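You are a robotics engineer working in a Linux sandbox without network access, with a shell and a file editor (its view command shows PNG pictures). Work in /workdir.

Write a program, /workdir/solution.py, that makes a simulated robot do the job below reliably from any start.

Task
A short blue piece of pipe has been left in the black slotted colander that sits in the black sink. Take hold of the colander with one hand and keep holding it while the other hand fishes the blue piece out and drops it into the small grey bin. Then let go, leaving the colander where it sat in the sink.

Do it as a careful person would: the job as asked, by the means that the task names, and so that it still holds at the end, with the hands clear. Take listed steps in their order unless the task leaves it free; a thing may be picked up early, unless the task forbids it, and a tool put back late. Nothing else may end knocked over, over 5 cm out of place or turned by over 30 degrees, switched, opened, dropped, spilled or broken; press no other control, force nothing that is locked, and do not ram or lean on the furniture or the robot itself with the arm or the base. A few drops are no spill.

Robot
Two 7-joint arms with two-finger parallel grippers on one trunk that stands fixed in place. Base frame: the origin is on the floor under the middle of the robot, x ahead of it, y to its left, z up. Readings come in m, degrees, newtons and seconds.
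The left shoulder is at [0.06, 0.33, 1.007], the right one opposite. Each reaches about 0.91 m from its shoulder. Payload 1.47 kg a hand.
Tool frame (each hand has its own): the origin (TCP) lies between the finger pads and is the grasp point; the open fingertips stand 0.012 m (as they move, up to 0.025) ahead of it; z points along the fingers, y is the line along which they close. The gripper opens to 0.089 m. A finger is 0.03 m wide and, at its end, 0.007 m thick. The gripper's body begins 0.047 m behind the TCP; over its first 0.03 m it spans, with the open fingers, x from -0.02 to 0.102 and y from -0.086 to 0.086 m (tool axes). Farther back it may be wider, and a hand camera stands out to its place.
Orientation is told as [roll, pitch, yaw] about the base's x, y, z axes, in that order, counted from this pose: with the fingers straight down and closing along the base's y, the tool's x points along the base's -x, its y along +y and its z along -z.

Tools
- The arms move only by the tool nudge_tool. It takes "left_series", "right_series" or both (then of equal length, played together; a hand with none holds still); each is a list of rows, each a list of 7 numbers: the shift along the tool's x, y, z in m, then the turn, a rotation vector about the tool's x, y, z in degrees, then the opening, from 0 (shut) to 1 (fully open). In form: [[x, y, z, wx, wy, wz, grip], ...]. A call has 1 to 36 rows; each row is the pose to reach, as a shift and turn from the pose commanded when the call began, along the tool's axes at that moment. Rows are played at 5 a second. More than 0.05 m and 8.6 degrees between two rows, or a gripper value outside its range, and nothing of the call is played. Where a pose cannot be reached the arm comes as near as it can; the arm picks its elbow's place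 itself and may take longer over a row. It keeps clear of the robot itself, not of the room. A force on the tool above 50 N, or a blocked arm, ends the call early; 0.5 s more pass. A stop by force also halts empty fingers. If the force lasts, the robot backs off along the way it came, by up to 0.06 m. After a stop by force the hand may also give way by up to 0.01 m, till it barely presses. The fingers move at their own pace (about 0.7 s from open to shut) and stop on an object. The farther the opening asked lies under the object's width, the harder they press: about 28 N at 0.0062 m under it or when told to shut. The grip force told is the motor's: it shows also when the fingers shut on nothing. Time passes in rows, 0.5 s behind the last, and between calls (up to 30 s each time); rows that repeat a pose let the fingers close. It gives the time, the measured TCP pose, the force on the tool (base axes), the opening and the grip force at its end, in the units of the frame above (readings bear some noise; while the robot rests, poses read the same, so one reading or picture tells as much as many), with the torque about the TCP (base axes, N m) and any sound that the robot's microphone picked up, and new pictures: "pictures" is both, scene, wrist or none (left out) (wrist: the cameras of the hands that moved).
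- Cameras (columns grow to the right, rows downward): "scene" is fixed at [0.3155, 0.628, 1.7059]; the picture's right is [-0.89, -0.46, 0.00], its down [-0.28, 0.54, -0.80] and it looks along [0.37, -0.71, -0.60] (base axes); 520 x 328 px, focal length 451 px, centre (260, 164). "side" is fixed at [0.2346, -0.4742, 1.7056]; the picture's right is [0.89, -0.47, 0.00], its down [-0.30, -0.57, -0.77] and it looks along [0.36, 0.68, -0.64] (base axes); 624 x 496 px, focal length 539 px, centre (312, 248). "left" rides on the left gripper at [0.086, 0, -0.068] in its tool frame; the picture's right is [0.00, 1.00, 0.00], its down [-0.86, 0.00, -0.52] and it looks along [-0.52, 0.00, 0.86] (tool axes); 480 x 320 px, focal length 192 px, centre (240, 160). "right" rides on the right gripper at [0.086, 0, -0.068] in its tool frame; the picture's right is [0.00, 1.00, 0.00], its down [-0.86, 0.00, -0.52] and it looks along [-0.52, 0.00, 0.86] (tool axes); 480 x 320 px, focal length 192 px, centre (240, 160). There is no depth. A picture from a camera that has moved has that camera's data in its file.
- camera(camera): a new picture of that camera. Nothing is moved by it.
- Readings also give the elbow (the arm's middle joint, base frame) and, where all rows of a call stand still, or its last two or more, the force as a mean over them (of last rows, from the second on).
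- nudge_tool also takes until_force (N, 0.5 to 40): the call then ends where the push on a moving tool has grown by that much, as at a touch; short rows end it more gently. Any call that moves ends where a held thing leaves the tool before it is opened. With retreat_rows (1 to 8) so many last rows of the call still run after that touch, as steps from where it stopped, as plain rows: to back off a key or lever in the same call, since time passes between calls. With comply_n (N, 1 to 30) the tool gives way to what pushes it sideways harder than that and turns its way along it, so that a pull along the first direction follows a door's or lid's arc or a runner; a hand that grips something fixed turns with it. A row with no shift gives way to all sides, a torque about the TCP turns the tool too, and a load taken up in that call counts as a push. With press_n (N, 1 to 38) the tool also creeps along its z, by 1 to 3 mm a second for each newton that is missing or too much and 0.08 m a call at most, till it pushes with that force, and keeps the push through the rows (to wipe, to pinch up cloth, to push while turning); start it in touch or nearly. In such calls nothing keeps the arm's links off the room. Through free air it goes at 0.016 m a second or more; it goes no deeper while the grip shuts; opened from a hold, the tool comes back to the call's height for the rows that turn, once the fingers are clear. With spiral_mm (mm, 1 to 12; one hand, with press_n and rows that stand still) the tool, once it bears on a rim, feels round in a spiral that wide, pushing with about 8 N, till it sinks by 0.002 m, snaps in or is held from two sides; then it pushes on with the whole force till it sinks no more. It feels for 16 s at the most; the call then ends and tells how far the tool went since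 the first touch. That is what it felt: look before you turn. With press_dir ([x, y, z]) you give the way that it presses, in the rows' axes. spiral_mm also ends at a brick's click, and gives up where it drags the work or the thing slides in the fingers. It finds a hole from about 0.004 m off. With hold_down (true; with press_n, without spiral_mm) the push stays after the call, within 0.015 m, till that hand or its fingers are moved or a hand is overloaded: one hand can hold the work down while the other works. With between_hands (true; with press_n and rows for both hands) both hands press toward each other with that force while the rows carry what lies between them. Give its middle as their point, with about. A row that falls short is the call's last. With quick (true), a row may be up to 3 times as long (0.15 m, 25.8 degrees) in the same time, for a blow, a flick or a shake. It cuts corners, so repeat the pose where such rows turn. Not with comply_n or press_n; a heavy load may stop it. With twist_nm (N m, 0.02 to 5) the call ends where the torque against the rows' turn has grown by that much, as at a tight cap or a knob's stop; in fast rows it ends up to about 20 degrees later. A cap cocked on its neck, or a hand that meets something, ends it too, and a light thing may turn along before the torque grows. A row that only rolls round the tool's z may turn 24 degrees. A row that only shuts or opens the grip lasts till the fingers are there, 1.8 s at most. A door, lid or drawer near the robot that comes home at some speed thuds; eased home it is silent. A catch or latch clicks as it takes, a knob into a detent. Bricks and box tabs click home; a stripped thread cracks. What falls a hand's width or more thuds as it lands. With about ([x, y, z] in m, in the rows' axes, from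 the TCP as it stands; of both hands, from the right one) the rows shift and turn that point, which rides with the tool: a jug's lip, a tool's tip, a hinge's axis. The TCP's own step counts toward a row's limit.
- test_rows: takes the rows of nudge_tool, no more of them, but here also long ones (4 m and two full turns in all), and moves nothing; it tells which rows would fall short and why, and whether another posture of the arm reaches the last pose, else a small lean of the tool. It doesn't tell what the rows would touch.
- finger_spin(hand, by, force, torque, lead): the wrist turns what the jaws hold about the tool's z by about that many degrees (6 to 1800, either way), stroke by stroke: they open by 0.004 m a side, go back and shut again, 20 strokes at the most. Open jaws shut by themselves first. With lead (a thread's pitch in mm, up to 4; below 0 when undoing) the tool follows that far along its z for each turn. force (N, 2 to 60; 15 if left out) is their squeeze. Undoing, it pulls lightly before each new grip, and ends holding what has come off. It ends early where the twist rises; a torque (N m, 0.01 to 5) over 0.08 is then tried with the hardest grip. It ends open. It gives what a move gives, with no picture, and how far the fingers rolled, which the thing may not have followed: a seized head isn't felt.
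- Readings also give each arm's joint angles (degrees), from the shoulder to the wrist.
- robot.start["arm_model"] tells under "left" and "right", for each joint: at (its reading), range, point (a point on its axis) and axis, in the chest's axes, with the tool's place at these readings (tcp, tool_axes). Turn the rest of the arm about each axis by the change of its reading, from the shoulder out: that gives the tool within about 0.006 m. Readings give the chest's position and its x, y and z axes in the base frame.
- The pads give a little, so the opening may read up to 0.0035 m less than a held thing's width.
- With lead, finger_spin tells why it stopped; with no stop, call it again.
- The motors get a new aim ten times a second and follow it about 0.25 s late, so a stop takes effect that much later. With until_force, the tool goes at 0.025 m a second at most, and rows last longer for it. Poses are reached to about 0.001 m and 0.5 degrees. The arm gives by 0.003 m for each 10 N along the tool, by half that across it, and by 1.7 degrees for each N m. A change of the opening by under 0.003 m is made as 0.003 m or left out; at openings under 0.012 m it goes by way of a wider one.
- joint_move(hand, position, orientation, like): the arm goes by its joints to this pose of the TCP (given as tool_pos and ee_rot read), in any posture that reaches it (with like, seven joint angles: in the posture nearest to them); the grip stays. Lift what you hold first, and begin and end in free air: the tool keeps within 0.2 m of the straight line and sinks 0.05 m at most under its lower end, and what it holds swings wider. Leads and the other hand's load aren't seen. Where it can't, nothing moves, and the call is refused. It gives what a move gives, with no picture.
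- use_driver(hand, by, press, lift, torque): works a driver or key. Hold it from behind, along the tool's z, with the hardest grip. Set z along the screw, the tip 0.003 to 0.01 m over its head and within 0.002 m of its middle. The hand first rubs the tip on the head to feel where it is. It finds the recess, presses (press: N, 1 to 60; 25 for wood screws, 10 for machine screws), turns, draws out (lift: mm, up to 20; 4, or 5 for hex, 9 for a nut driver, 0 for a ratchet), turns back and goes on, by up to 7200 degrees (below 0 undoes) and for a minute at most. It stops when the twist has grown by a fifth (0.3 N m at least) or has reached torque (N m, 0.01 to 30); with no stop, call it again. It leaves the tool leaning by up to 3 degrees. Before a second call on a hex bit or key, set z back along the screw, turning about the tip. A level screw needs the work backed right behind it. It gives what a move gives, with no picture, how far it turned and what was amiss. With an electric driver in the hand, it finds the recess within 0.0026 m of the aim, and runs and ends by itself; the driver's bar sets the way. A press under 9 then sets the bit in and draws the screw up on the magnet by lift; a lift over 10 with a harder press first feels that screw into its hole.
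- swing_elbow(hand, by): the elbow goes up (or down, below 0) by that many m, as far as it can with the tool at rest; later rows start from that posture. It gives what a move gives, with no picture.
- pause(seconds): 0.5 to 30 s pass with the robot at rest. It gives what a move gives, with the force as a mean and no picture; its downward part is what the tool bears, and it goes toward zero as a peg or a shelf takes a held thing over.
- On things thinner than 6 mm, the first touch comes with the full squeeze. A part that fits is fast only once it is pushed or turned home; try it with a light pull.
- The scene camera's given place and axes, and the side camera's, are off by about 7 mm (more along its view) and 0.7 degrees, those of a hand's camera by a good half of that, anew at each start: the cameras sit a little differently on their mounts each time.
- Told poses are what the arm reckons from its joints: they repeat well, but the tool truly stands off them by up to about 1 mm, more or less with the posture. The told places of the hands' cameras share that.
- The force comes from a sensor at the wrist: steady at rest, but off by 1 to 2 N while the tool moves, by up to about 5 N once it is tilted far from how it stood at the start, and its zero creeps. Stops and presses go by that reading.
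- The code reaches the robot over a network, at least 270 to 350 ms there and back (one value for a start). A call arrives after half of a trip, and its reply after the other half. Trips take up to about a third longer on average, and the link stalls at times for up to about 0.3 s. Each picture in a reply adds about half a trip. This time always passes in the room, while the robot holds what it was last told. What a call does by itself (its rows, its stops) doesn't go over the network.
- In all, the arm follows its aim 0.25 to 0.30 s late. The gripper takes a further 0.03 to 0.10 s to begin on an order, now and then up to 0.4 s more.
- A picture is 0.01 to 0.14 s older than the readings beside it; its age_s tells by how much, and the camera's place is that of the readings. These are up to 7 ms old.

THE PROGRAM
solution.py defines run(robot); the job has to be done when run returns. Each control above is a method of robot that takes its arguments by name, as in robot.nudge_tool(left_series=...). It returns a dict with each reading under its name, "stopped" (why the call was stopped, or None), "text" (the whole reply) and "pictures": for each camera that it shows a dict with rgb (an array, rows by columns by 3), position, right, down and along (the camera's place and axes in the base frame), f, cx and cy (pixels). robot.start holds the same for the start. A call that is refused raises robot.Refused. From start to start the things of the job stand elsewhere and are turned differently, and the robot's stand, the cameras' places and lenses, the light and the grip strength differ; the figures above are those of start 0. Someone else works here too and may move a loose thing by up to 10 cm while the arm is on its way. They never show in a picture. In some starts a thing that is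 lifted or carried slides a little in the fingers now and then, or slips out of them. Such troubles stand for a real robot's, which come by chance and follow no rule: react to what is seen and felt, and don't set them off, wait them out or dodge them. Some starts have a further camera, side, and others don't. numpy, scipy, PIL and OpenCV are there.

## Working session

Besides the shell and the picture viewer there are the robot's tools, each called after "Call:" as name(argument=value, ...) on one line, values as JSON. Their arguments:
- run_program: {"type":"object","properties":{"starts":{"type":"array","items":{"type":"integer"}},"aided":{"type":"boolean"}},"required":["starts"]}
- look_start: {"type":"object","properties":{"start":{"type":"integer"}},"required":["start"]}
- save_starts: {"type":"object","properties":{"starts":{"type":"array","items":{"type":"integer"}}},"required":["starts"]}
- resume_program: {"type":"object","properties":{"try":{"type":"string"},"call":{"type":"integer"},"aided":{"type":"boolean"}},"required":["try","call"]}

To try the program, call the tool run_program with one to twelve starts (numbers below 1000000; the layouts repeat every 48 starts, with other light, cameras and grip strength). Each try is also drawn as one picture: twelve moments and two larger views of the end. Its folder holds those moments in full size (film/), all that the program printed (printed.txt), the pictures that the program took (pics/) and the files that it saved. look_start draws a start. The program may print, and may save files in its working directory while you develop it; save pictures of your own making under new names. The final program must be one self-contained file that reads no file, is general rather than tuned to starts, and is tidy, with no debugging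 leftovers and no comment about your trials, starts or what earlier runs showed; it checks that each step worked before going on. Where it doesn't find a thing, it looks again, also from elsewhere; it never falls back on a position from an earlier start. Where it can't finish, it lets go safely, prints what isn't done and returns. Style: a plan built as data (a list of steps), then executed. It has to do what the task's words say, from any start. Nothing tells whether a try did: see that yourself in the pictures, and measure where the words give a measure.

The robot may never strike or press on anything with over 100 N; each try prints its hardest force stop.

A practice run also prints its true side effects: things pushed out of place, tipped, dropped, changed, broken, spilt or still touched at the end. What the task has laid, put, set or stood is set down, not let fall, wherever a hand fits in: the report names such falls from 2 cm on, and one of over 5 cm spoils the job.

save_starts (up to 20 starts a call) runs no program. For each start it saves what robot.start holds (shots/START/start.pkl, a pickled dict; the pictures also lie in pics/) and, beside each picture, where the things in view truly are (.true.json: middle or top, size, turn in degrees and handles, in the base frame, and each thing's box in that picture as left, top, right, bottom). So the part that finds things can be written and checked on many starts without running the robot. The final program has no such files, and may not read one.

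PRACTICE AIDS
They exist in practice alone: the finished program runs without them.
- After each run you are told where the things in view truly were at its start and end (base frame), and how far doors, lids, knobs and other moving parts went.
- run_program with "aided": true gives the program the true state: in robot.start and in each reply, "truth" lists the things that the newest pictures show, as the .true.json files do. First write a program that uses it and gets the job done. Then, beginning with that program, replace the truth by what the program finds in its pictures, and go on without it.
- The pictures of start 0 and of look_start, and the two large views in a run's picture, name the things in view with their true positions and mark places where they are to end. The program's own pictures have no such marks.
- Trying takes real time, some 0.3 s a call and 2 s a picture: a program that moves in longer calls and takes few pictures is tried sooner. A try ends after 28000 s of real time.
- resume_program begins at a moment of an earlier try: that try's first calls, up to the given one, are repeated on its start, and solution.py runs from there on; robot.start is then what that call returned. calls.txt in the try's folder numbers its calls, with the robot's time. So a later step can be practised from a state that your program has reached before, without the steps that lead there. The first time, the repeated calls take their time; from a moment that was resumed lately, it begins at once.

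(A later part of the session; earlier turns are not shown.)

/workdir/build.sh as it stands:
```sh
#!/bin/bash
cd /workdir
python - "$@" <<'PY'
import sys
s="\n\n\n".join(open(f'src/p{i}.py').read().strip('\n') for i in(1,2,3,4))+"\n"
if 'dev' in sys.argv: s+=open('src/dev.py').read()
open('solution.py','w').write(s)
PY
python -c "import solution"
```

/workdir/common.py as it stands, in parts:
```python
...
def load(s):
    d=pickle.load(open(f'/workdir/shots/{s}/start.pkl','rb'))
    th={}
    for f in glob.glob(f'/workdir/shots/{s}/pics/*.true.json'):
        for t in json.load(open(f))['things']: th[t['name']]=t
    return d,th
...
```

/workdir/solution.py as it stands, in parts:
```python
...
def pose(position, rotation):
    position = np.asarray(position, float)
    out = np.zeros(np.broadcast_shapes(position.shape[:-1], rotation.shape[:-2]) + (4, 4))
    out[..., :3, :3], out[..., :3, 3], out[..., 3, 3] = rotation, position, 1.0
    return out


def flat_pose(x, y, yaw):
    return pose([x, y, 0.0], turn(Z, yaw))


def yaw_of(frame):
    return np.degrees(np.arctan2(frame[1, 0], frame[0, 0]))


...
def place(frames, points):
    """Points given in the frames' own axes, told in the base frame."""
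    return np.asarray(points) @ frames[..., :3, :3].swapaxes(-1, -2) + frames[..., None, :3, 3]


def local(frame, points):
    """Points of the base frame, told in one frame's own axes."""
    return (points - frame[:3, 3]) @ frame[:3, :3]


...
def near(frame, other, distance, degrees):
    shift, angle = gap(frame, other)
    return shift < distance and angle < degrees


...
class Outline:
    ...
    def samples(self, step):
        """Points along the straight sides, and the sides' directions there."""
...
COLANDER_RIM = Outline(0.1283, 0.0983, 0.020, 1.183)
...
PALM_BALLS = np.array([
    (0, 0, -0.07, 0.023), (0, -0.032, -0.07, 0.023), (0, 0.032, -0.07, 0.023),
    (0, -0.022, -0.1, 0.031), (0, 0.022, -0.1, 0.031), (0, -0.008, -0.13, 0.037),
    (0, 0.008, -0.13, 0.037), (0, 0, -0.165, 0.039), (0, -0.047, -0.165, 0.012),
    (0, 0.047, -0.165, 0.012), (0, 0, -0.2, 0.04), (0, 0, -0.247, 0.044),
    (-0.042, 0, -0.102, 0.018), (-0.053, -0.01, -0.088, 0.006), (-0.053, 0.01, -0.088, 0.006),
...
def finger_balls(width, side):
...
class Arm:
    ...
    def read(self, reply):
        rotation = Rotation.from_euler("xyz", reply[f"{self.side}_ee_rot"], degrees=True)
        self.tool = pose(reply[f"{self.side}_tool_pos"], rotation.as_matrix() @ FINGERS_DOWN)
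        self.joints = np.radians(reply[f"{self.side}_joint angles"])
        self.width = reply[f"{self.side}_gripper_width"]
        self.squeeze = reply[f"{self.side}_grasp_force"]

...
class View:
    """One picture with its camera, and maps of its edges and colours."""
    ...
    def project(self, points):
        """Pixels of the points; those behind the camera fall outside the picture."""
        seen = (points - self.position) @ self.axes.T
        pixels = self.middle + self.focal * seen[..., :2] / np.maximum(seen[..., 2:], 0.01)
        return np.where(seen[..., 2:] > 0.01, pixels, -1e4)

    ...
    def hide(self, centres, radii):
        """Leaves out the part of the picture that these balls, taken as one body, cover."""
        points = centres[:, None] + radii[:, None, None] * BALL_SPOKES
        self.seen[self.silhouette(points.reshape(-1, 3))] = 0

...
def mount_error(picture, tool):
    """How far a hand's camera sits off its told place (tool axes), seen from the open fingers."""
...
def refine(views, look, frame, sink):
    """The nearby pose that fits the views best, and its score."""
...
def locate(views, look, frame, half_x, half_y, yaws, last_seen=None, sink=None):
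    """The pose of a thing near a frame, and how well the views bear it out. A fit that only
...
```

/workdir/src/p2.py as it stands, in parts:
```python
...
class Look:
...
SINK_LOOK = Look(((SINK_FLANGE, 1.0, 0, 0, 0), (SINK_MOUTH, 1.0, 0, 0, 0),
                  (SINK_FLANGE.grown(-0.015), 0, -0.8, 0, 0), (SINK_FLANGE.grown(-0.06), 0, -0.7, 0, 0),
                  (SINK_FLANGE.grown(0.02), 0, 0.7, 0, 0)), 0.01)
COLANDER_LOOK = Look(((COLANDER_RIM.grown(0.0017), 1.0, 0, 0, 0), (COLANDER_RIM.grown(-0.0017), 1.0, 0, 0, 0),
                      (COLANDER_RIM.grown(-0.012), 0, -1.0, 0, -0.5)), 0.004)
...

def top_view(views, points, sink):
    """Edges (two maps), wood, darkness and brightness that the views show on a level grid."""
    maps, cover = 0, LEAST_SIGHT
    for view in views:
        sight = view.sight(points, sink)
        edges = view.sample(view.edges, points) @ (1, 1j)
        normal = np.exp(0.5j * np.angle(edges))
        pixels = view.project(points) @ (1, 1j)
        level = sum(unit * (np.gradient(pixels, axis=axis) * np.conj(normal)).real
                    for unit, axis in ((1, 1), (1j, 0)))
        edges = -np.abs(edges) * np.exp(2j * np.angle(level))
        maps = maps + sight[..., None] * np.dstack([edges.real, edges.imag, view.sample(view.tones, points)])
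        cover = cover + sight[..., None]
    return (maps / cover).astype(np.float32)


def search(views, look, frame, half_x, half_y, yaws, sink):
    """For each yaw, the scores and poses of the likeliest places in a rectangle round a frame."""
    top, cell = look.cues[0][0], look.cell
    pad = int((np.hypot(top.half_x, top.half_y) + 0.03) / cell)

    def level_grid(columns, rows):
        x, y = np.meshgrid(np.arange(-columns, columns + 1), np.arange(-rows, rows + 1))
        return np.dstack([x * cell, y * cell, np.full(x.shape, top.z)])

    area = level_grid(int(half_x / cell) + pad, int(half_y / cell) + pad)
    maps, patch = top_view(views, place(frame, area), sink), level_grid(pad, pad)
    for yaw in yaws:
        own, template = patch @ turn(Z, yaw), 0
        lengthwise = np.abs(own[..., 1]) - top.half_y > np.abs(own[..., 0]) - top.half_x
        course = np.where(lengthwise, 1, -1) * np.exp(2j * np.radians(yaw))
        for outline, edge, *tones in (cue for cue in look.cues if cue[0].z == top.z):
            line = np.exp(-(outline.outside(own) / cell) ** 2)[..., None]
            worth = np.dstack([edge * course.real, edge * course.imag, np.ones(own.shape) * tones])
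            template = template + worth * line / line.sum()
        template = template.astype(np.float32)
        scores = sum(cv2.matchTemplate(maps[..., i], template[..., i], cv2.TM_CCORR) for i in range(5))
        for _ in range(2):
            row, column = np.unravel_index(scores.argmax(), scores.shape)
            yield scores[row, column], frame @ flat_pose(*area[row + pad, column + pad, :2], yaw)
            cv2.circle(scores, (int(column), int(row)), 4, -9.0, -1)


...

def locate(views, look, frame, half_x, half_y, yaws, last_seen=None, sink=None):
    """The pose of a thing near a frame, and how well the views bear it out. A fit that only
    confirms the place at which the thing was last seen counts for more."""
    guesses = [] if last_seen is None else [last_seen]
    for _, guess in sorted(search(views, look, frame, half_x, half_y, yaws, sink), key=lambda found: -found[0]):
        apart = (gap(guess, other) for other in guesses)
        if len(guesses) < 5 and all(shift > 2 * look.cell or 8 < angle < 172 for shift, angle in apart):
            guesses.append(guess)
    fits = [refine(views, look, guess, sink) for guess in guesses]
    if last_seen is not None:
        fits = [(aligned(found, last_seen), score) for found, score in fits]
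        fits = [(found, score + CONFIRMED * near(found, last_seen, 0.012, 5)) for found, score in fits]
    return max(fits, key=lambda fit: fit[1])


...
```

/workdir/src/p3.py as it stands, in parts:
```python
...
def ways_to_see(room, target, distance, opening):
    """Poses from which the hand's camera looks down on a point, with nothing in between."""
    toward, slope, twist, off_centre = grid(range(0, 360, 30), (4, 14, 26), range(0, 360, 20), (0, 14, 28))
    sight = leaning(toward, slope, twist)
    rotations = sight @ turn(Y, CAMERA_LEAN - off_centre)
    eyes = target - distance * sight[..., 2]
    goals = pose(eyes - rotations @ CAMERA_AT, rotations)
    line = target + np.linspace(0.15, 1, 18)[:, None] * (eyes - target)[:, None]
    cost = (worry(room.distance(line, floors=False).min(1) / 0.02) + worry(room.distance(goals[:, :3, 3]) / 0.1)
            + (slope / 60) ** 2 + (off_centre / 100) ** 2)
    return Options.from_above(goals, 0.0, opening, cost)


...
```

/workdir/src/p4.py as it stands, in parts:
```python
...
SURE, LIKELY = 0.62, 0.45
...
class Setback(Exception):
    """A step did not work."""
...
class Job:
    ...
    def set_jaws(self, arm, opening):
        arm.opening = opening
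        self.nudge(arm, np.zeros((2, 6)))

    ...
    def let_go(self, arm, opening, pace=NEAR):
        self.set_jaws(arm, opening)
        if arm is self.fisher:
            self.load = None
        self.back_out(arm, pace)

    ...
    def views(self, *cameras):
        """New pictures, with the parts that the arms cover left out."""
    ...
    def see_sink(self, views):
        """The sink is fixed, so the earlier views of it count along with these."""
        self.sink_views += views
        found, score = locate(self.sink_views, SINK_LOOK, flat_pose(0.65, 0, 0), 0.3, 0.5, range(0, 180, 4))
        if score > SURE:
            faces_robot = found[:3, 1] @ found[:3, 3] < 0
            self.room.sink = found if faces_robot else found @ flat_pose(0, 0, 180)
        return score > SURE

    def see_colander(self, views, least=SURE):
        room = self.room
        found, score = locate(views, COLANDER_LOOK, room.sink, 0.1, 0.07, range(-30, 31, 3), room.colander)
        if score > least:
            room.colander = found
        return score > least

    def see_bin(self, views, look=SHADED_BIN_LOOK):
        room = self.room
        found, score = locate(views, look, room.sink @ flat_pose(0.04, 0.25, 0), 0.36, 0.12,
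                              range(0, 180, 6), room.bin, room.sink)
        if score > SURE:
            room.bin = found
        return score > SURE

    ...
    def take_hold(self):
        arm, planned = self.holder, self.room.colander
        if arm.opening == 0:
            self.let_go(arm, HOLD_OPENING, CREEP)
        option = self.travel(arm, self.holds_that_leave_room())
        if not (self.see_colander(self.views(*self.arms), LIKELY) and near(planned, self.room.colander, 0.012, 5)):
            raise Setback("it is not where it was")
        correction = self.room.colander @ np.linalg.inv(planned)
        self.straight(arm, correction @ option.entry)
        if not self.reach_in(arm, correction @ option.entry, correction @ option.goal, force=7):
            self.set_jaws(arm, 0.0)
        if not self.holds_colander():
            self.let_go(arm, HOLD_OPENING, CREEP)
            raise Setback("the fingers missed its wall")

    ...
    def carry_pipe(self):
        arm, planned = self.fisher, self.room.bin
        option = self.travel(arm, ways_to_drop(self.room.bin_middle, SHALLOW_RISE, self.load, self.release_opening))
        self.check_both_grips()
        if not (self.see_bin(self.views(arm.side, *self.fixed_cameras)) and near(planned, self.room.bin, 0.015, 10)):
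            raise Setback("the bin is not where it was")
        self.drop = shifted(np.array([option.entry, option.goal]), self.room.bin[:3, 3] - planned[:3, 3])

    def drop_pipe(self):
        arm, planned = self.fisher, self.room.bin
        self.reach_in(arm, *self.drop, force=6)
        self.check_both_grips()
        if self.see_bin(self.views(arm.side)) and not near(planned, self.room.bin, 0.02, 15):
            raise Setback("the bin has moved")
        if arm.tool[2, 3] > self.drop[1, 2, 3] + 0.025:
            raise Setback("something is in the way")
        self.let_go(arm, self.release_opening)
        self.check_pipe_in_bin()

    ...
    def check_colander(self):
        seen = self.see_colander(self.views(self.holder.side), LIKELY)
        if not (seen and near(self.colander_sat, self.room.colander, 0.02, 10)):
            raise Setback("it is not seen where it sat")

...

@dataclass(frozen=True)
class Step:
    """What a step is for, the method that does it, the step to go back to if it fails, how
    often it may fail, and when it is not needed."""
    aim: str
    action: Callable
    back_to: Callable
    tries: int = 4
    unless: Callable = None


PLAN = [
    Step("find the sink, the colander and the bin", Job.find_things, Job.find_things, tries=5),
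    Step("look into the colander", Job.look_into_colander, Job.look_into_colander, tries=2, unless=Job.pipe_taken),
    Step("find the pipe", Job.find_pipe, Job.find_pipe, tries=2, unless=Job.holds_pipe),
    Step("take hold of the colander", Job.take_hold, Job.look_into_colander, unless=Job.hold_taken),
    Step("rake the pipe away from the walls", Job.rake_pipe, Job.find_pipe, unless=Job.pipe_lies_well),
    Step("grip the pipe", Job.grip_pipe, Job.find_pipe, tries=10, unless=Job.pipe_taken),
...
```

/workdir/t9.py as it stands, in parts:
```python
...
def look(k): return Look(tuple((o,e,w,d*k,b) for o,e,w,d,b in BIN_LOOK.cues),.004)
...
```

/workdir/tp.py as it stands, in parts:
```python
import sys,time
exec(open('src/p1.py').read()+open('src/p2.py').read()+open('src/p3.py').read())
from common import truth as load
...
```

View /workdir/runs/027_start2041/film.png

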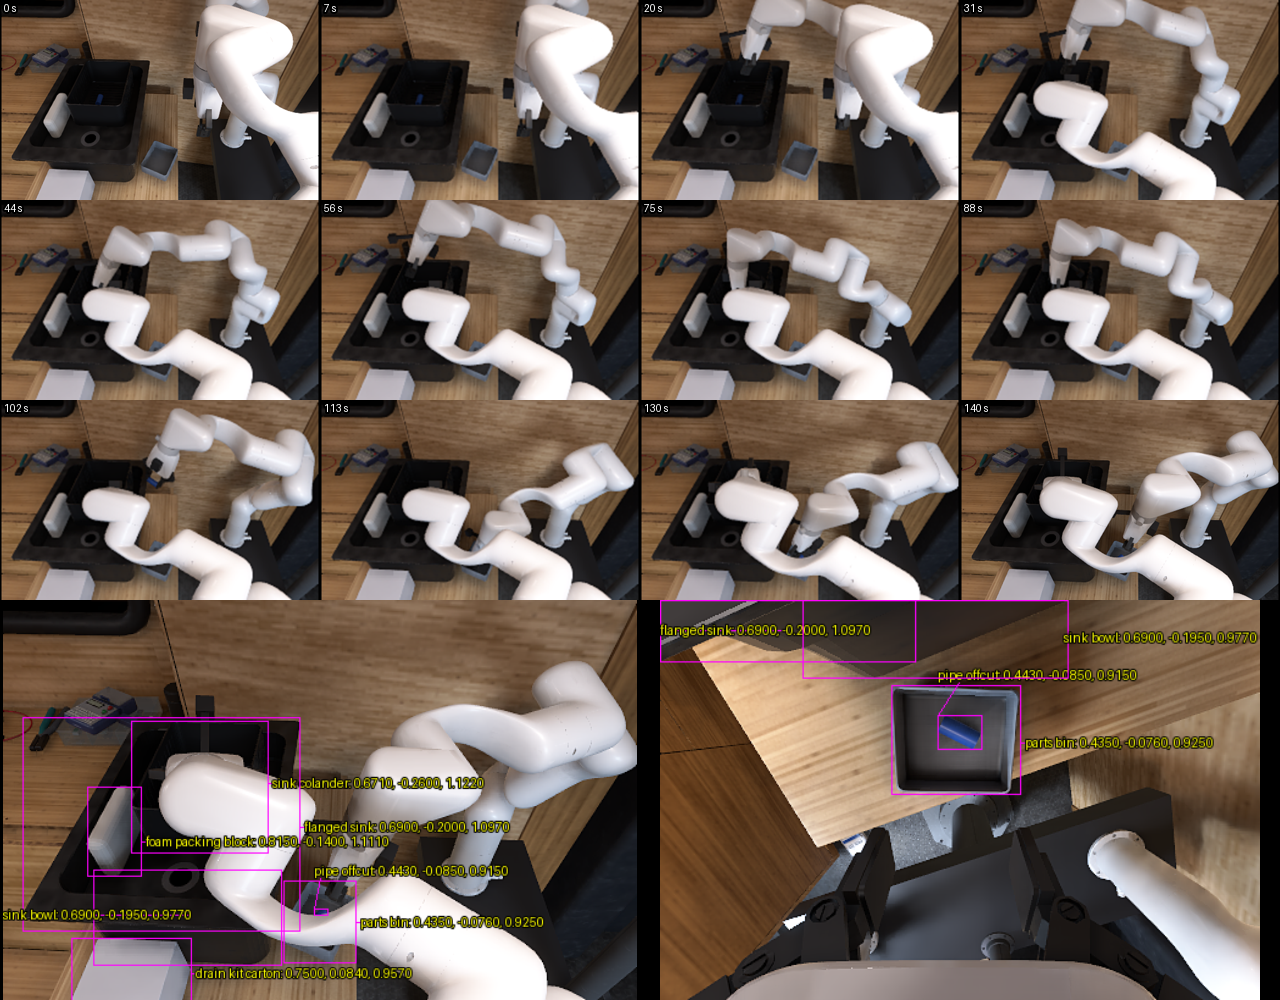

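View /workdir/runs/025_start2012/film.png

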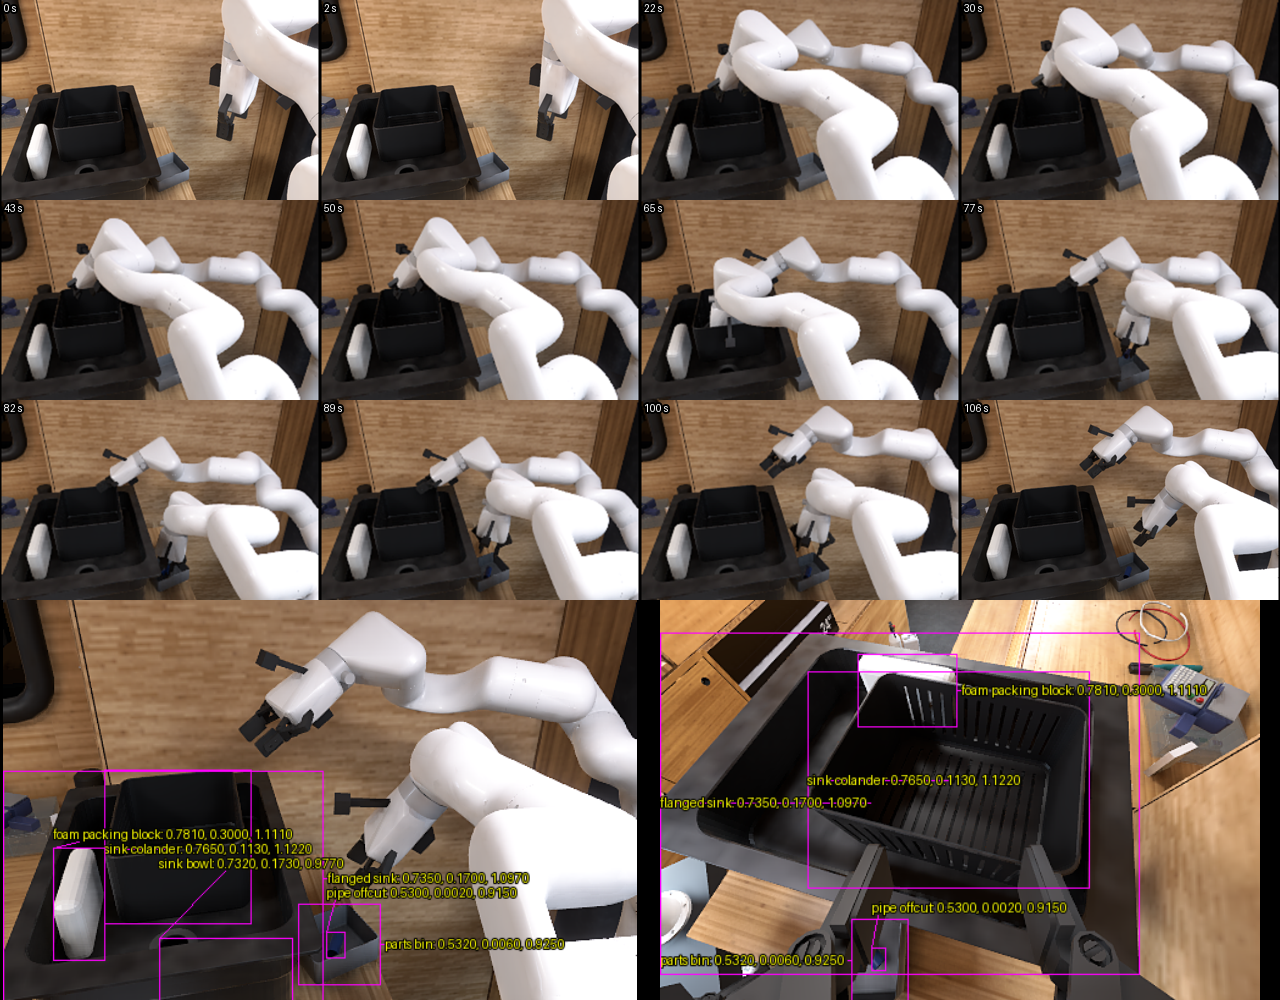

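```bash
cd /workdir && for d in runs/027_start2041 runs/026_start2031 runs/025_start2012; do echo == $d; cat $d/printed.txt | cut -c1-250; tr '\n' ';' < $d/calls.txt | sed 's/ s nudge_tool/n/g; s/ s camera/c/g'; echo; ls $d/pics | grep png | tr '\n' ' '; echo; done
```

```text
== runs/027_start2041
Could not lift the pipe out: the right hand was stopped on its way up: stopped in row 8 (right hand): the held thing left the tool; the commanded pose is now the measured one.
Could not lift the pipe out: the right hand was stopped on its way up: stopped in row 7 (right hand): the held thing left the tool; the commanded pose is now the measured one.
Done: the pipe is in the bin and the colander is where it sat.
1 1.1c;2 1.6c;3 2.1c;4 2.6c;5 7.1n;6 11.0n;7 15.0n;8 15.3c;9 16.6c;10 20.1n;11 25.3n;12 30.6n;13 30.9c;14 31.4c;15 33.3n;16 36.8n;17 38.2n;18 40.8n;19 41.1c;20 44.3n;21 44.6c;22 48.2n;23 49.9n;24 52.3n;25 54.3n;26 56.2n;27 56.5c;28 61.8n;29 65.7n;30 66.0c;31 69.2n;32 69.5c;33 73.1n;34 75.1n;35 77.3n;36 79.6n;37 81.5n;38 81.8c;39 84.7n;40 85.0c;41 88.2n;42 88.5c;43 92.1n;44 93.8n;45 97.4n;46 102.3n;47 106.4n;48 106.7c;49 107.2c;50 107.7c;51 112.9n;52 113.2c;53 115.0n;54 117.4n;55 117.8c;56 119.9n;57 123.3n;58 125.5n;59 129.6n;60 133.7n;61 134.0c;62 138.5n;63 138.8c;64 139.3c;65 140.1c;
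000_left.png 000_right.png 000_scene.png 000_side.png 001_left.png 002_right.png 003_scene.png 004_side.png 010_right.png 011_right.png 018_left.png 019_right.png 025_right.png 028_right.png 036_right.png 040_right.png 043_right.png 051_right.png 053_right.png 056_right.png 064_right.png 065_scene.png 066_side.png 069_right.png 072_right.png 080_left.png 083_right.png 084_right.png 085_left.png 
== runs/026_start2031
Could not lift the pipe out: the right hand was stopped on its way up: stopped in row 6 (right hand): the held thing left the tool; the commanded pose is now the measured one.
Done: the pipe is in the bin and the colander is where it sat.
1 1.3c;2 1.8c;3 2.2c;4 2.8c;5 6.6n;6 12.2n;7 12.6c;8 13.9c;9 18.1n;10 23.3n;11 28.6n;12 29.0c;13 29.5c;14 31.4n;15 35.0n;16 36.6n;17 39.2n;18 41.2n;19 41.5c;20 44.7n;21 45.0c;22 48.5n;23 50.0n;24 51.9n;25 54.5n;26 56.1n;27 56.4c;28 59.1n;29 60.9n;30 61.2c;31 64.4n;32 64.7c;33 68.2n;34 69.9n;35 73.4n;36 78.3n;37 82.4n;38 82.7c;39 83.2c;40 83.7c;41 88.9n;42 89.3c;43 91.1n;44 93.6n;45 94.0c;46 95.9n;47 99.4n;48 101.6n;49 106.6n;50 106.9c;51 109.4n;52 113.3n;53 117.2n;54 117.5c;55 118.0c;56 118.9c;
000_left.png 000_right.png 000_scene.png 000_side.png 001_left.png 002_right.png 003_scene.png 004_side.png 008_right.png 009_right.png 016_left.png 017_right.png 025_right.png 027_right.png 035_right.png 039_right.png 041_right.png 050_right.png 051_scene.png 052_side.png 055_right.png 058_right.png 066_left.png 071_right.png 072_right.png 073_left.png 
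== runs/025_start2012
Could not take hold of the colander: it is not where it was.
Could not grip the pipe: it is not where it was.
Done: the pipe is in the bin and the colander is where it sat.
1 1.3c;2 1.8c;3 2.2c;4 5.8n;5 11.8n;6 12.3c;7 13.4c;8 16.5n;9 22.1n;10 22.4c;11 22.9c;12 25.4n;13 25.7c;14 26.8c;15 30.4n;16 30.7c;17 31.2c;18 33.1n;19 36.9n;20 38.6n;21 41.5n;22 43.2n;23 43.5c;24 46.6n;25 47.0c;26 50.2n;27 50.5c;28 57.3n;29 57.6c;30 60.9n;31 61.3c;32 64.9n;33 66.3n;34 69.8n;35 76.6n;36 77.0c;37 77.5c;38 82.5n;39 82.8c;40 84.6n;41 87.1n;42 87.5c;43 89.4n;44 93.2n;45 95.4n;46 97.5n;47 97.8c;48 100.4n;49 104.1n;50 104.4c;51 104.9c;52 105.6c;
000_left.png 000_right.png 000_scene.png 001_left.png 002_right.png 003_scene.png 007_left.png 008_left.png 012_left.png 013_right.png 015_left.png 016_left.png 019_left.png 020_right.png 028_left.png 030_left.png 033_left.png 036_left.png 038_left.png 045_left.png 046_scene.png 049_left.png 052_left.png 059_right.png 063_left.png 064_left.png 065_right.png 
```

```bash
cd /workdir && python - <<'PY'
from PIL import Image, ImageDraw
import numpy as np
def sheet(items,out,cols=3):
    ims=[]
    for d,n in items:
        im=Image.open(f'runs/{d}/pics/{n}.png').convert('RGB')
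        a=(np.asarray(im)/255.)**0.6*255
        im=Image.fromarray(a.astype('uint8')).resize((480,320))
        ImageDraw.Draw(im).text((4,4),d+' '+n,fill=(255,255,0))
        ims.append(im)
    rows=(len(ims)+cols-1)//cols
    S=Image.new('RGB',(480*cols,320*rows))
    for i,im in enumerate(ims): S.paste(im,(480*(i%cols),320*(i//cols)))
    S.save(out)
a='027_start2041';b='026_start2031';c='025_start2012'
sheet([(a,'028_right'),(a,'036_right'),(a,'043_right'),(a,'051_right'),(a,'056_right'),(a,'064_right'),(b,'027_right'),(b,'035_right'),(b,'041_right')],'chk_slips.png')
sheet([(c,'007_left'),(c,'012_left'),(c,'013_right'),(c,'015_left'),(c,'019_left'),(c,'020_right'),(c,'028_left'),(c,'030_left'),(c,'033_left')],'chk_2012.png')
PY
```

```text
(no output)
```

View /workdir/chk_slips.png

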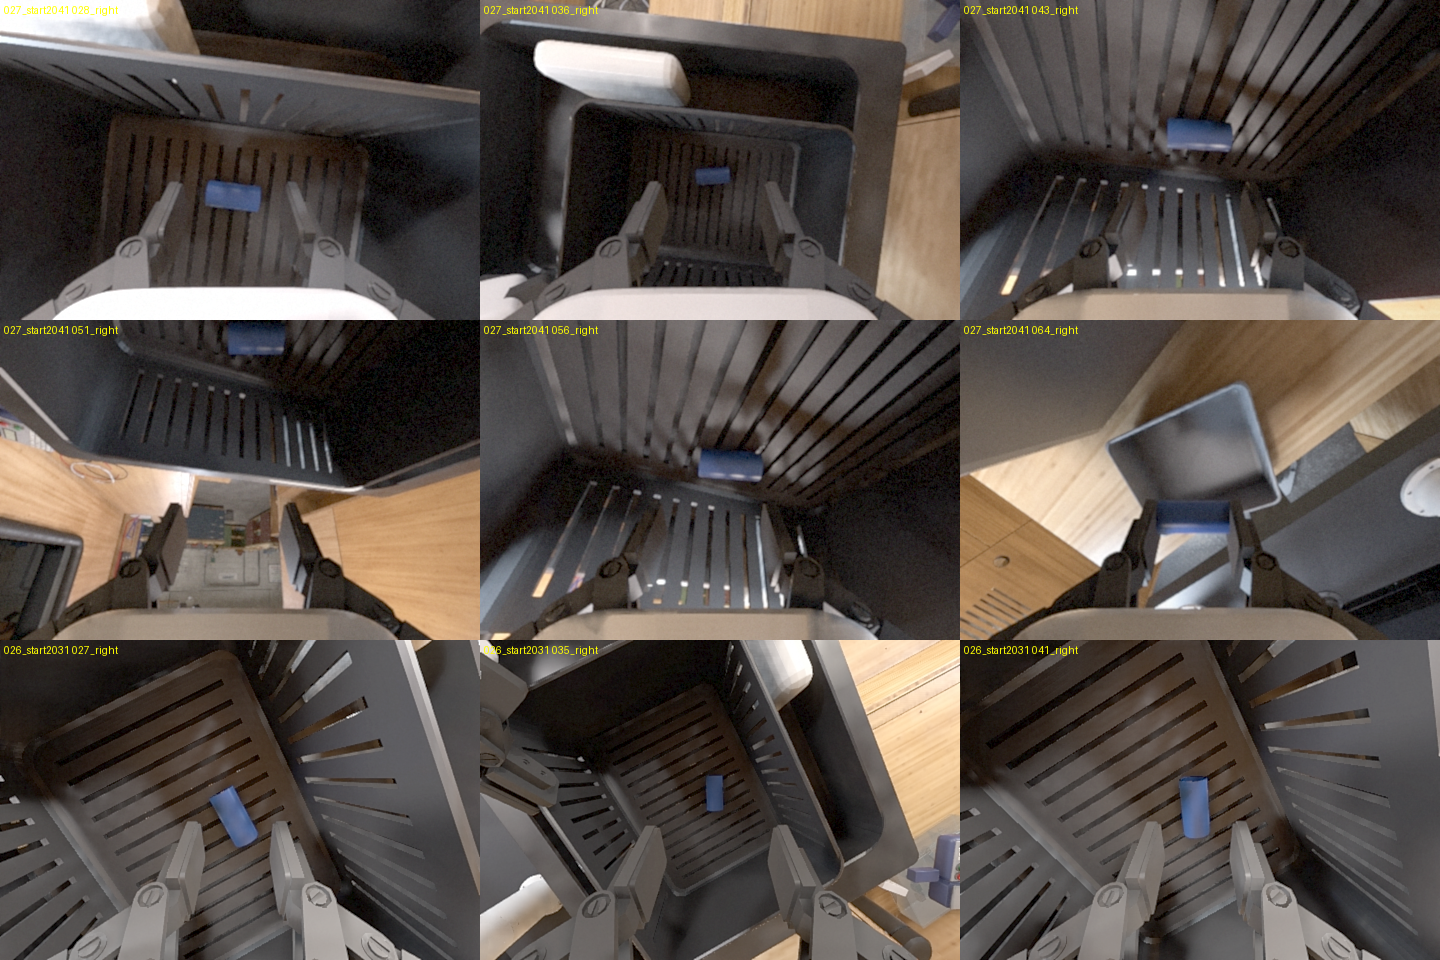

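View /workdir/chk_2012.png

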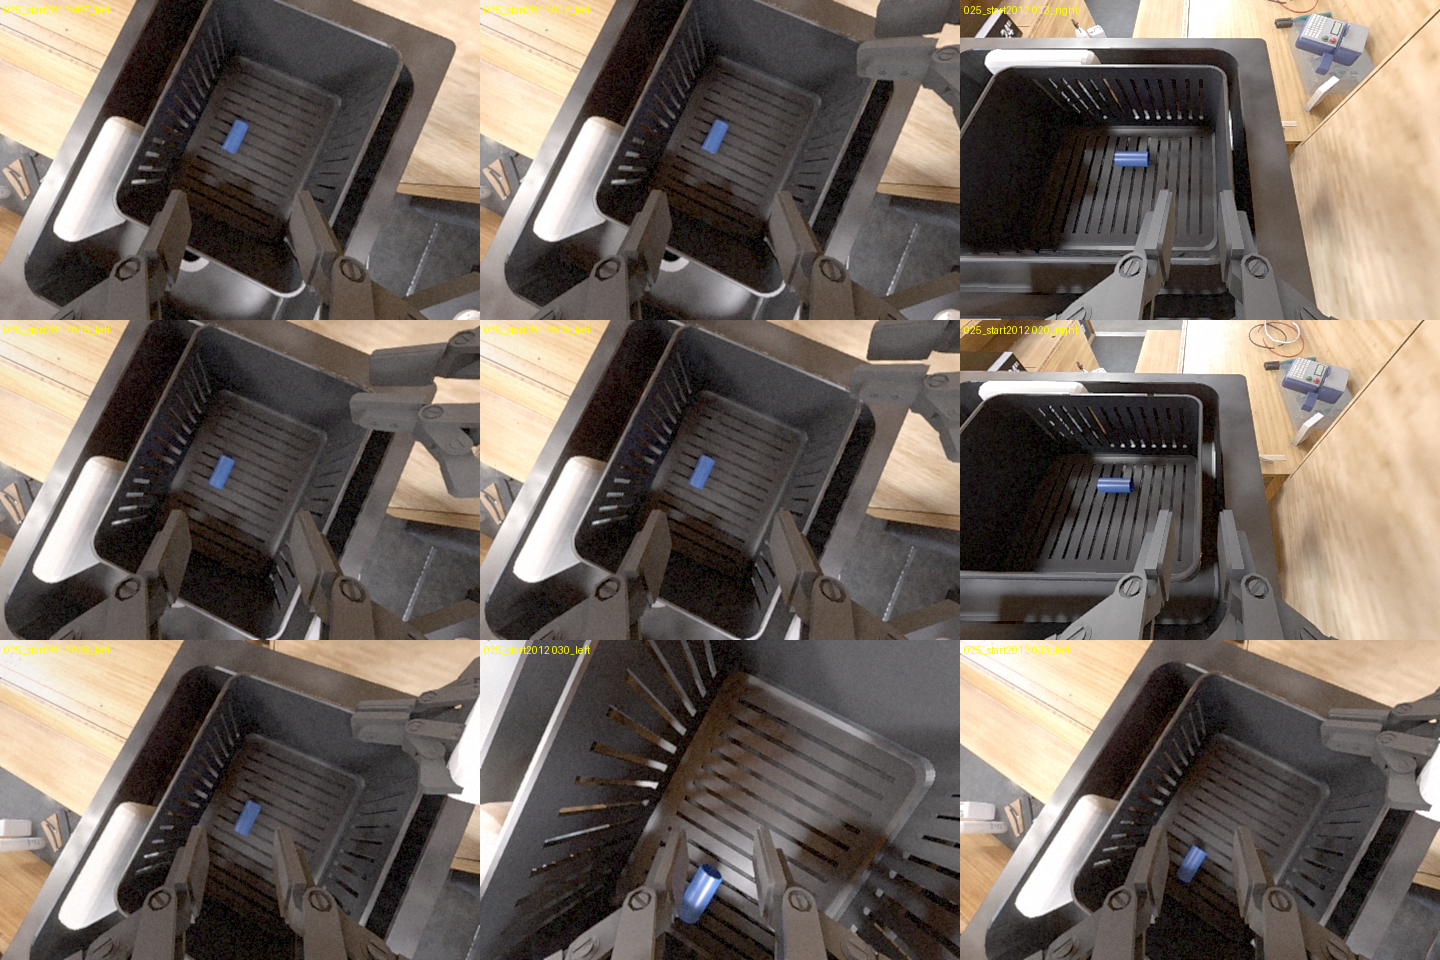

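```bash
cd /workdir && cat runs/025_start2012/pics/007_left.json; echo; cat > t20.py <<'PY'
import json, numpy as np, sys
from PIL import Image, ImageDraw
import solution as S
d='runs/025_start2012/pics/'
def pic(n):
    j=json.load(open(d+n+'.json')); j['rgb']=np.asarray(Image.open(d+n+'.png').convert('RGB')); return j
def tool_of(p):
    r,dn,al=(np.array(p[k]) for k in('right','down','along'))
    C=np.array([[0,1,0],[-np.cos(np.radians(31)),0,-np.sin(np.radians(31))],[-np.sin(np.radians(31)),0,np.cos(np.radians(31))]])
    R=np.array([r,dn,al]).T@C
    return S.pose(np.array(p['position'])-R@S.CAMERA_AT,R)
mounts={s:S.mount_error(pic('000_'+s),tool_of(pic('000_'+s))) for s in('left','right')}
print(mounts)
def view(n,w):
    p=pic(n); s=n.split('_')[1]; v=S.View(p); T=tool_of(p); v.position+=T[:3,:3]@mounts[s]
    for b in (S.finger_balls(w,-1),S.finger_balls(w,1),S.PALM_BALLS[:10]): v.hide(S.place(T,b[:,:3]),b[:,3]+0.002)
    return v,p
sink=S.flat_pose(0.735,0.17,135); true=S.flat_pose(0.764,0.113,135)
ims=[]
for names in (['007_left'],['012_left'],['013_right'],['012_left','013_right'],['015_left'],['019_left','020_right']):
    vs=[view(n,0.064 if 'left' in n else 0.028) for n in names]
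    f,sc=S.locate([v for v,_ in vs],S.COLANDER_LOOK,sink,0.1,0.07,range(-30,31,3))
    f2,sc2=S.refine([v for v,_ in vs],S.COLANDER_LOOK,true,None)
    print(names,np.round(S.local(true,f[:3,3])*1000,1),round(S.yaw_of(f),1),round(sc,2),'| from truth',np.round(S.local(true,f2[:3,3])*1000,1),round(S.yaw_of(f2),1),round(sc2,2))
    v,p=vs[0]
    im=Image.fromarray(((p['rgb']/255.)**.6*255).astype('uint8')).resize((960,640)); dr=ImageDraw.Draw(im)
    for fr,c in((f,'red'),(true,'lime')):
        for x,y in v.project(S.place(fr,S.COLANDER_RIM.samples(0.008)[0])): dr.ellipse([2*x,2*y,2*x+2,2*y+2],fill=c)
    ims.append(im)
ims[0].save('chk_007.png')
PY
python t20.py
```

```text
{"position": [0.7275, 0.1359, 1.3648], "right": [-0.341, -0.9397, -0.0276], "down": [-0.9379, 0.342, -0.0591], "along": [0.0649, 0.0057, -0.9978], "f": 192.3, "cx": 240.0, "cy": 160.0, "age_s": 0.094}
{'left': array([0.0012, 0.    , 0.0004]), 'right': array([0.0024, 0.0024, 0.0032])}
['007_left'] [1.2 2.7 0. ] 135.2 0.92 | from truth [0.7 3.4 0. ] 135.7 0.9
['012_left'] [1.4 3.1 0. ] 135.4 0.84 | from truth [-0.8  3.4  0. ] 135.7 0.82
['013_right'] [-0.7  0.2  0. ] 135.4 1.12 | from truth [-0.6  0.2  0. ] 135.0 1.14
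['012_left', '013_right'] [-0.5  2.8  0. ] 135.7 1.22 | from truth [-0.8  1.5  0. ] 134.9 1.24
['015_left'] [1.7 3.1 0. ] 135.4 1.01 | from truth [1.7 3.1 0. ] 135.4 1.01
['019_left', '020_right'] [0.9 2.2 0. ] 135.1 1.26 | from truth [1.  2.2 0. ] 135.0 1.26
```

View /workdir/chk_007.png

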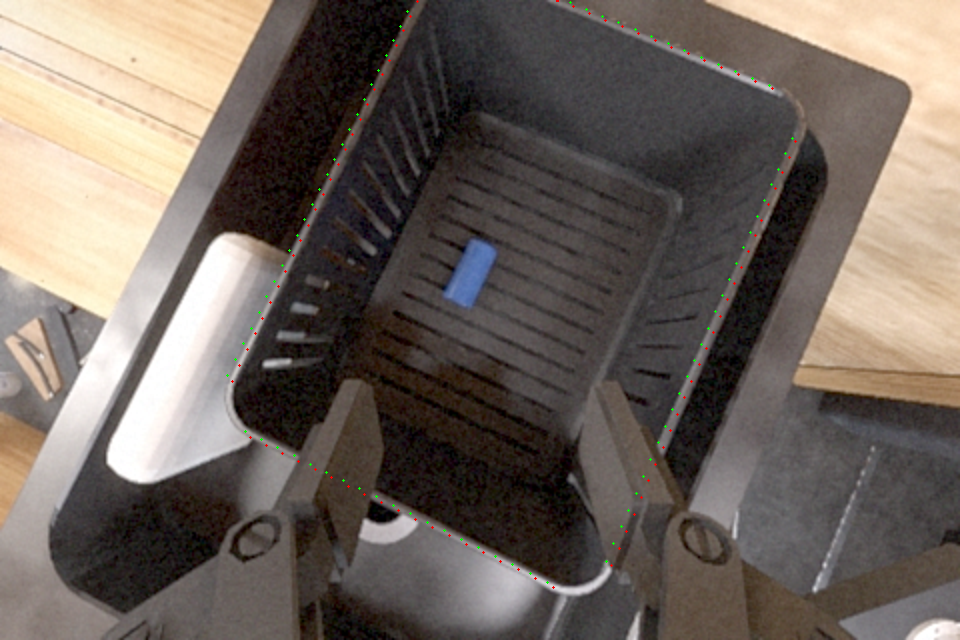

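```bash
cd /workdir && cat >> t20.py <<'PY'
print('--- chain')
vs=[view('001_left',0.089)[0],view('002_right',0.089)[0],S.View(pic('003_scene'),0.6)]
sk,sc=S.locate(vs,S.SINK_LOOK,S.flat_pose(0.65,0,0),0.3,0.5,range(0,180,4)); print('sink',np.round(S.local(sink,sk[:3,3])*1000,1),S.yaw_of(sk),sc)
f0,sc=S.locate(vs,S.COLANDER_LOOK,sk,0.1,0.07,range(-30,31,3)); print('col0',np.round(S.local(true,f0[:3,3])*1000,1),S.yaw_of(f0),sc)
v=view('007_left',0.064)[0]
f1,sc=S.locate([v],S.COLANDER_LOOK,sk,0.1,0.07,range(-30,31,3),f0); print('col1',np.round(S.local(true,f1[:3,3])*1000,1),S.yaw_of(f1),sc)
f,sc=S.refine([v],S.COLANDER_LOOK,f0,None); print('refined old',np.round(S.local(true,f[:3,3])*1000,1),S.yaw_of(f),sc)
p=pic('013_right'); T=tool_of(p); print('holder entry in colander frame',np.round(S.local(true,T[:3,3]+0.025*T[:3,2]),4))
p=pic('020_right'); T=tool_of(p); print('holder entry in colander frame',np.round(S.local(true,T[:3,3]+0.025*T[:3,2]),4))
PY
python t20.py | sed -n '/chain/,$p'
```

```text
--- chain
sink [ 3.3 -1.3  0. ] 134.88549477268455 0.8460990865826695
col0 [27.2 -5.4  0. ] 134.17123950660587 0.8075786279331014
col1 [1.3 2.7 0. ] 135.02787398317074 0.9078278318344548
refined old [32.5  3.9  0. ] 135.69061251239182 0.5947949346660614
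holder entry in colander frame [-0.0981  0.0652  1.2164]
holder entry in colander frame [-0.1249  0.0705  1.2163]
```

```bash
cd /workdir && cat src/dev.py; ls; ls runs | tr '\n' ' ' | cut -c1-3000
```

```text
# ---- development wrapper
import pickle, time, traceback
class Rec:
    def __init__(s, r):
        s.r, s.start, s.Refused, s.log, s.n = r, r.start, r.Refused, [("start", {}, r.start)], 0
        s.truth = {t["name"]: t for t in r.start.get("truth", [])}; s.time = 0; s.gf = 0; s.lines = []
    def moved(s, o, t):
        c = s.truth["sink colander"]; F = flat_pose(*c["centre"][:2], c["yaw"]); d = np.linalg.norm(np.subtract(o["centre"], t["centre"]))
        if d > .02 or t["name"] != "pipe offcut": print("  MOVED", t["name"], "%.0fmm to" % (d * 1000), (local(F, np.array(t["centre"])) * 1000).round(), "yaw", round((t.get("yaw", 0) - c["yaw"] + 90) % 180 - 90), "call", s.n)
    def __getattr__(s, name):
        def f(**k):
            s.n += 1
            r = getattr(s.r, name)(**k); s.log.append((name, k, r)); s.time = r.get("time", s.time)
            for t in r.get("truth", None) or []:
                o = s.truth.get(t["name"])
                if o and t["name"] in ("parts bin", "sink colander", "pipe offcut") and not (t["name"] == "pipe offcut" and min(r.get("left_grasp_force", s.gf), r.get("right_grasp_force", s.gf)) + s.gf > 5) and np.linalg.norm(np.subtract(o["centre"], t["centre"])) > .006: s.moved(o, t)
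                s.truth[t["name"]] = t
            if "left_grasp_force" in r: s.gf = min(r["left_grasp_force"], r["right_grasp_force"])
            if r.get("stopped"): print("  stop@%d" % s.n, r["stopped"][:70], r["left_tool_pos" if "left_series" in k else "right_tool_pos"])
            if name == "nudge_tool":
                h = "left" if "left_series" in k else "right"
                s.lines.append("%d t=%.1f %s rows %d pos %s J %s w %.4f gf %.0f F %s %s" % (s.n, s.time, h, len(k[h + "_series"]), r[h + "_tool_pos"], np.round(r[h + "_joint angles"]), r[h + "_gripper_width"], r[h + "_grasp_force"], r[h + "_ft_force"], r["stopped"] or ""))
            return r
        return f
def _note(R, name, F, *vals):
    t = R.truth.get({"colander": "sink colander", "bin": "parts bin", "pipe": "pipe offcut", "sink": "flanged sink"}[name])
    e = "" if t is None else "err %s yaw %.1f" % (((F[:2, 3] - t["centre"][:2]) * 1000).round(1), (yaw_of(F) - t.get("yaw", 0) + 90) % 180 - 90)
    R.lines.append("   %d see %s %s %.0f %s %s" % (R.n, name, F[:3, 3].round(3), yaw_of(F), [round(float(v), 2) if not isinstance(v, str) else v for v in vals], e))
_locate = locate
def locate(views, look, *a):
    r = _locate(views, look, *a)
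    _note(REC[0], "sink" if look is SINK_LOOK else "colander" if look is COLANDER_LOOK else "bin", *r); return r
_see = Job.see_pipe
def _s(self, *a, **k):
    r = _see(self, *a, **k)
    if r: _note(REC[0], "pipe", self.pipe.pose, self.pipe.fit, self.pipe.on)
    else: REC[0].lines.append("   %d no pipe" % REC[0].n)
    return r
Job.see_pipe = _s
_route = Planner.route
def _r(self, option, *a):
    t = time.time(); p = _route(self, option, *a); m = -1
    if p is not None:
        j, mi = self.arm.follow(p[None, ::10], self.arm.joints); m = min(self.arm_margins(j, mi, option.opening)[0, 8:].min(), self.hand_margin(p[80::10], option.opening, True).min())
    REC[0].lines.append("   route %s margin %.2f optcost %.2f open %.3f lean %.0f t %.1f" % (self.arm.side, m, option.cost, option.opening, np.degrees(np.arccos(-option.goal[2, 2])), time.time() - t))
    return p
Planner.route = _r
REC = [None]
_run = run
def run(robot):
    R = REC[0] = Rec(robot)
    try: _run(R)
    except Exception: traceback.print_exc(file=__import__("sys").stdout)
    print("calls", R.n, "time", R.time)
    pickle.dump(R.log, open("log.pkl", "wb")); open("trace.txt", "w").write("\n".join(R.lines) + "\n")
T.npy
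blk.py
build.sh
cal.py
carve.py
chk_007.png
chk_2012.png
chk_slips.png
common.py
emu.py
emu2.py
hs.py
kin0.py
mc.py
mkexp.py
mont.py
mounts.pkl
moves.pkl
o1.txt
o2.txt
ov.py
pics
post.py
post2.py
rs.py
runs
shots
solution.py
solution_clean_024.py
src
src_bak1
src_bak2
st.py
st2.py
start0
summ.py
t1.py
t10.py
t11.py
t12.py
t13.py
t2.py
t20.py
t3.py
t4.py
t5.py
t6.py
t7.py
t8.py
t9.py
tp.py
tq.py
tv.py
tv2.py
v10.py
v6.py
v7.py
v8.py
v9.py
view
004_start21 005_start29 005_start44 006_start0 006_start29 007_start0 007_start29 008_start0 008_start1 008_start2 008_start21 008_start3 008_start4 008_start40 008_start44 008_start5 008_start6 008_start7 008_start8 009_start0 009_start10 009_start11 009_start12 009_start13 009_start14 009_start2 009_start21 009_start3 009_start5 009_start7 009_start9 010_start13 010_start15 010_start16 010_start17 010_start18 010_start19 010_start20 010_start22 010_start23 010_start24 010_start25 010_start26 011_start27 011_start28 011_start30 011_start31 011_start32 011_start33 011_start34 011_start35 011_start36 011_start37 011_start38 011_start39 012_start1 012_start16 013_start1 013_start29 013_start40 013_start41 013_start44 013_start45 014_start4 014_start42 014_start43 014_start44 014_start46 014_start47 015_start0 015_start16 015_start42 015_start44 015_start6 015_start8 016_start12 016_start16 016_start23 016_start29 016_start33 016_start8 017_start10 017_start16 017_start2 017_start23 017_start3 017_start5 017_start7 017_start9 023_start1004 023_start1024 023_start1029 023_start1040 023_start1049 023_start1053 023_start1057 023_start1076 024_start2000 024_start2001 024_start2002 024_start2003 024_start2004 024_start2005 024_start2006 024_start2007 024_start2008 024_start2009 024_start2010 024_start2011 025_start2012 025_start2013 025_start2014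 025_start2015 025_start2016 025_start2017 025_start2018 025_start2019 025_start2020 025_start2021 025_start2022 025_start2023 026_start2024 026_start2025 026_start2026 026_start2027 026_start2028 026_start2029 026_start2030 026_start2031 026_start2032 026_start2033 026_start2034 026_start2035 027_start2036 027_start2037 027_start2038 027_start2039 027_start2040 027_start2041 027_start2042 027_start2043 027_start2044 027_start2045 027_start2046 027_start2047 
```

```bash
cd /workdir && cp -r src src_bak3 && python - <<'PY'
def edit(p, pairs):
    s=open(p).read()
    for old,new in pairs:
        assert s.count(old)==1,(p,old,s.count(old))
        s=s.replace(old,new)
    open(p,'w').write(s)

edit('src/p2.py',[
('''def top_view(views, points, sink):''',
'''@dataclass(frozen=True)
class Area:
    """A rectangle in which a thing is sought, and the yaws that are tried there."""
    x: float
    y: float
    half_x: float
    half_y: float
    yaws: range


# The first is told in the base frame, the others in the sink's.
BEFORE_THE_ROBOT = Area(0.65, 0.0, 0.3, 0.5, range(0, 180, 4))
IN_THE_SINK = Area(0.0, 0.0, 0.1, 0.07, range(-30, 31, 3))
BEFORE_THE_SINK = Area(0.04, 0.25, 0.36, 0.12, range(0, 180, 6))


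def top_view(views, points, sink):'''),
('''def search(views, look, frame, half_x, half_y, yaws, sink):
    """For each yaw, the scores and poses of the likeliest places in a rectangle round a frame."""
    top, cell = look.cues[0][0], look.cell
''','''def search(views, look, area, frame, sink):
    """For each yaw, the scores and poses of the likeliest places in an area of a frame."""
    top, cell, frame = look.cues[0][0], look.cell, frame @ flat_pose(area.x, area.y, 0)
'''),
('''    area = level_grid(int(half_x / cell) + pad, int(half_y / cell) + pad)
    maps, patch = top_view(views, place(frame, area), sink), level_grid(pad, pad)
    for yaw in yaws:
''','''    cells = level_grid(int(area.half_x / cell) + pad, int(area.half_y / cell) + pad)
    maps, patch = top_view(views, place(frame, cells), sink), level_grid(pad, pad)
    for yaw in area.yaws:
'''),
('flat_pose(*area[row + pad, column + pad, :2], yaw)','flat_pose(*cells[row + pad, column + pad, :2], yaw)'),
('''def locate(views, look, frame, half_x, half_y, yaws, last_seen=None, sink=None):
    """The pose of a thing near a frame, and how well the views bear it out. A fit that only
    confirms the place at which the thing was last seen counts for more."""
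''','''def locate(views, look, area, frame, last_seen=None, sink=None):
    """The pose of a thing in an area of a frame, and how well the views bear it out. A fit
    that only confirms the place at which the thing was last seen counts for more."""
'''),
('search(views, look, frame, half_x, half_y, yaws, sink), key','search(views, look, area, frame, sink), key'),
])

edit('src/p4.py',[
('locate(self.sink_views, SINK_LOOK, flat_pose(0.65, 0, 0), 0.3, 0.5, range(0, 180, 4))',
 'locate(self.sink_views, SINK_LOOK, BEFORE_THE_ROBOT, np.eye(4))'),
('''    def see_colander(self, views, least=SURE):
        room = self.room
        found, score = locate(views, COLANDER_LOOK, room.sink, 0.1, 0.07, range(-30, 31, 3), room.colander)
        if score > least:
            room.colander = found
''','''    def see_colander(self, views, least=SURE, last_seen=None):
        found, score = locate(views, COLANDER_LOOK, IN_THE_SINK, self.room.sink, last_seen)
        if score > least:
            self.room.colander = found
'''),
('''        found, score = locate(views, look, room.sink @ flat_pose(0.04, 0.25, 0), 0.36, 0.12,
                              range(0, 180, 6), room.bin, room.sink)
''','''        found, score = locate(views, look, BEFORE_THE_SINK, room.sink, room.bin, room.sink)
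'''),
('''        if not (self.see_colander(self.views(*self.arms), LIKELY) and near(planned, self.room.colander, 0.012, 5)):
            raise Setback("it is not where it was")
''','''        seen = self.see_colander(self.views(*self.arms), LIKELY, planned)
        if not (seen and near(planned, self.room.colander, 0.012, 5)):
            raise Setback("it is not seen where it was before")
'''),
('self.see_colander(self.views(self.holder.side), LIKELY)','self.see_colander(self.views(self.holder.side), LIKELY, self.colander_sat)'),
('''            raise Setback("it is not where it was")
        return self.pipe.pose''','''            raise Setback("it is not seen where it was before")
        return self.pipe.pose'''),
('"the bin is not where it was"','"the bin is not seen where it was before"'),
('"the bin has moved"','"the bin is seen elsewhere"'),
('''        self.set_jaws(arm, opening)
        if arm is self.fisher:
            self.load = None
''','''        held = arm.width
        self.set_jaws(arm, opening)
        if arm.width < min(held, opening - 0.008) + 0.004:
            raise Setback(f"the {arm.side} fingers did not open")
        if arm is self.fisher:
            self.load = None
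'''),
])
PY
./build.sh dev && grep -n "REC\[0\], \"sink\"" solution.py | head -2
```

```text
1431:    _note(REC[0], "sink" if look is SINK_LOOK else "colander" if look is COLANDER_LOOK else "bin", *r); return r
```

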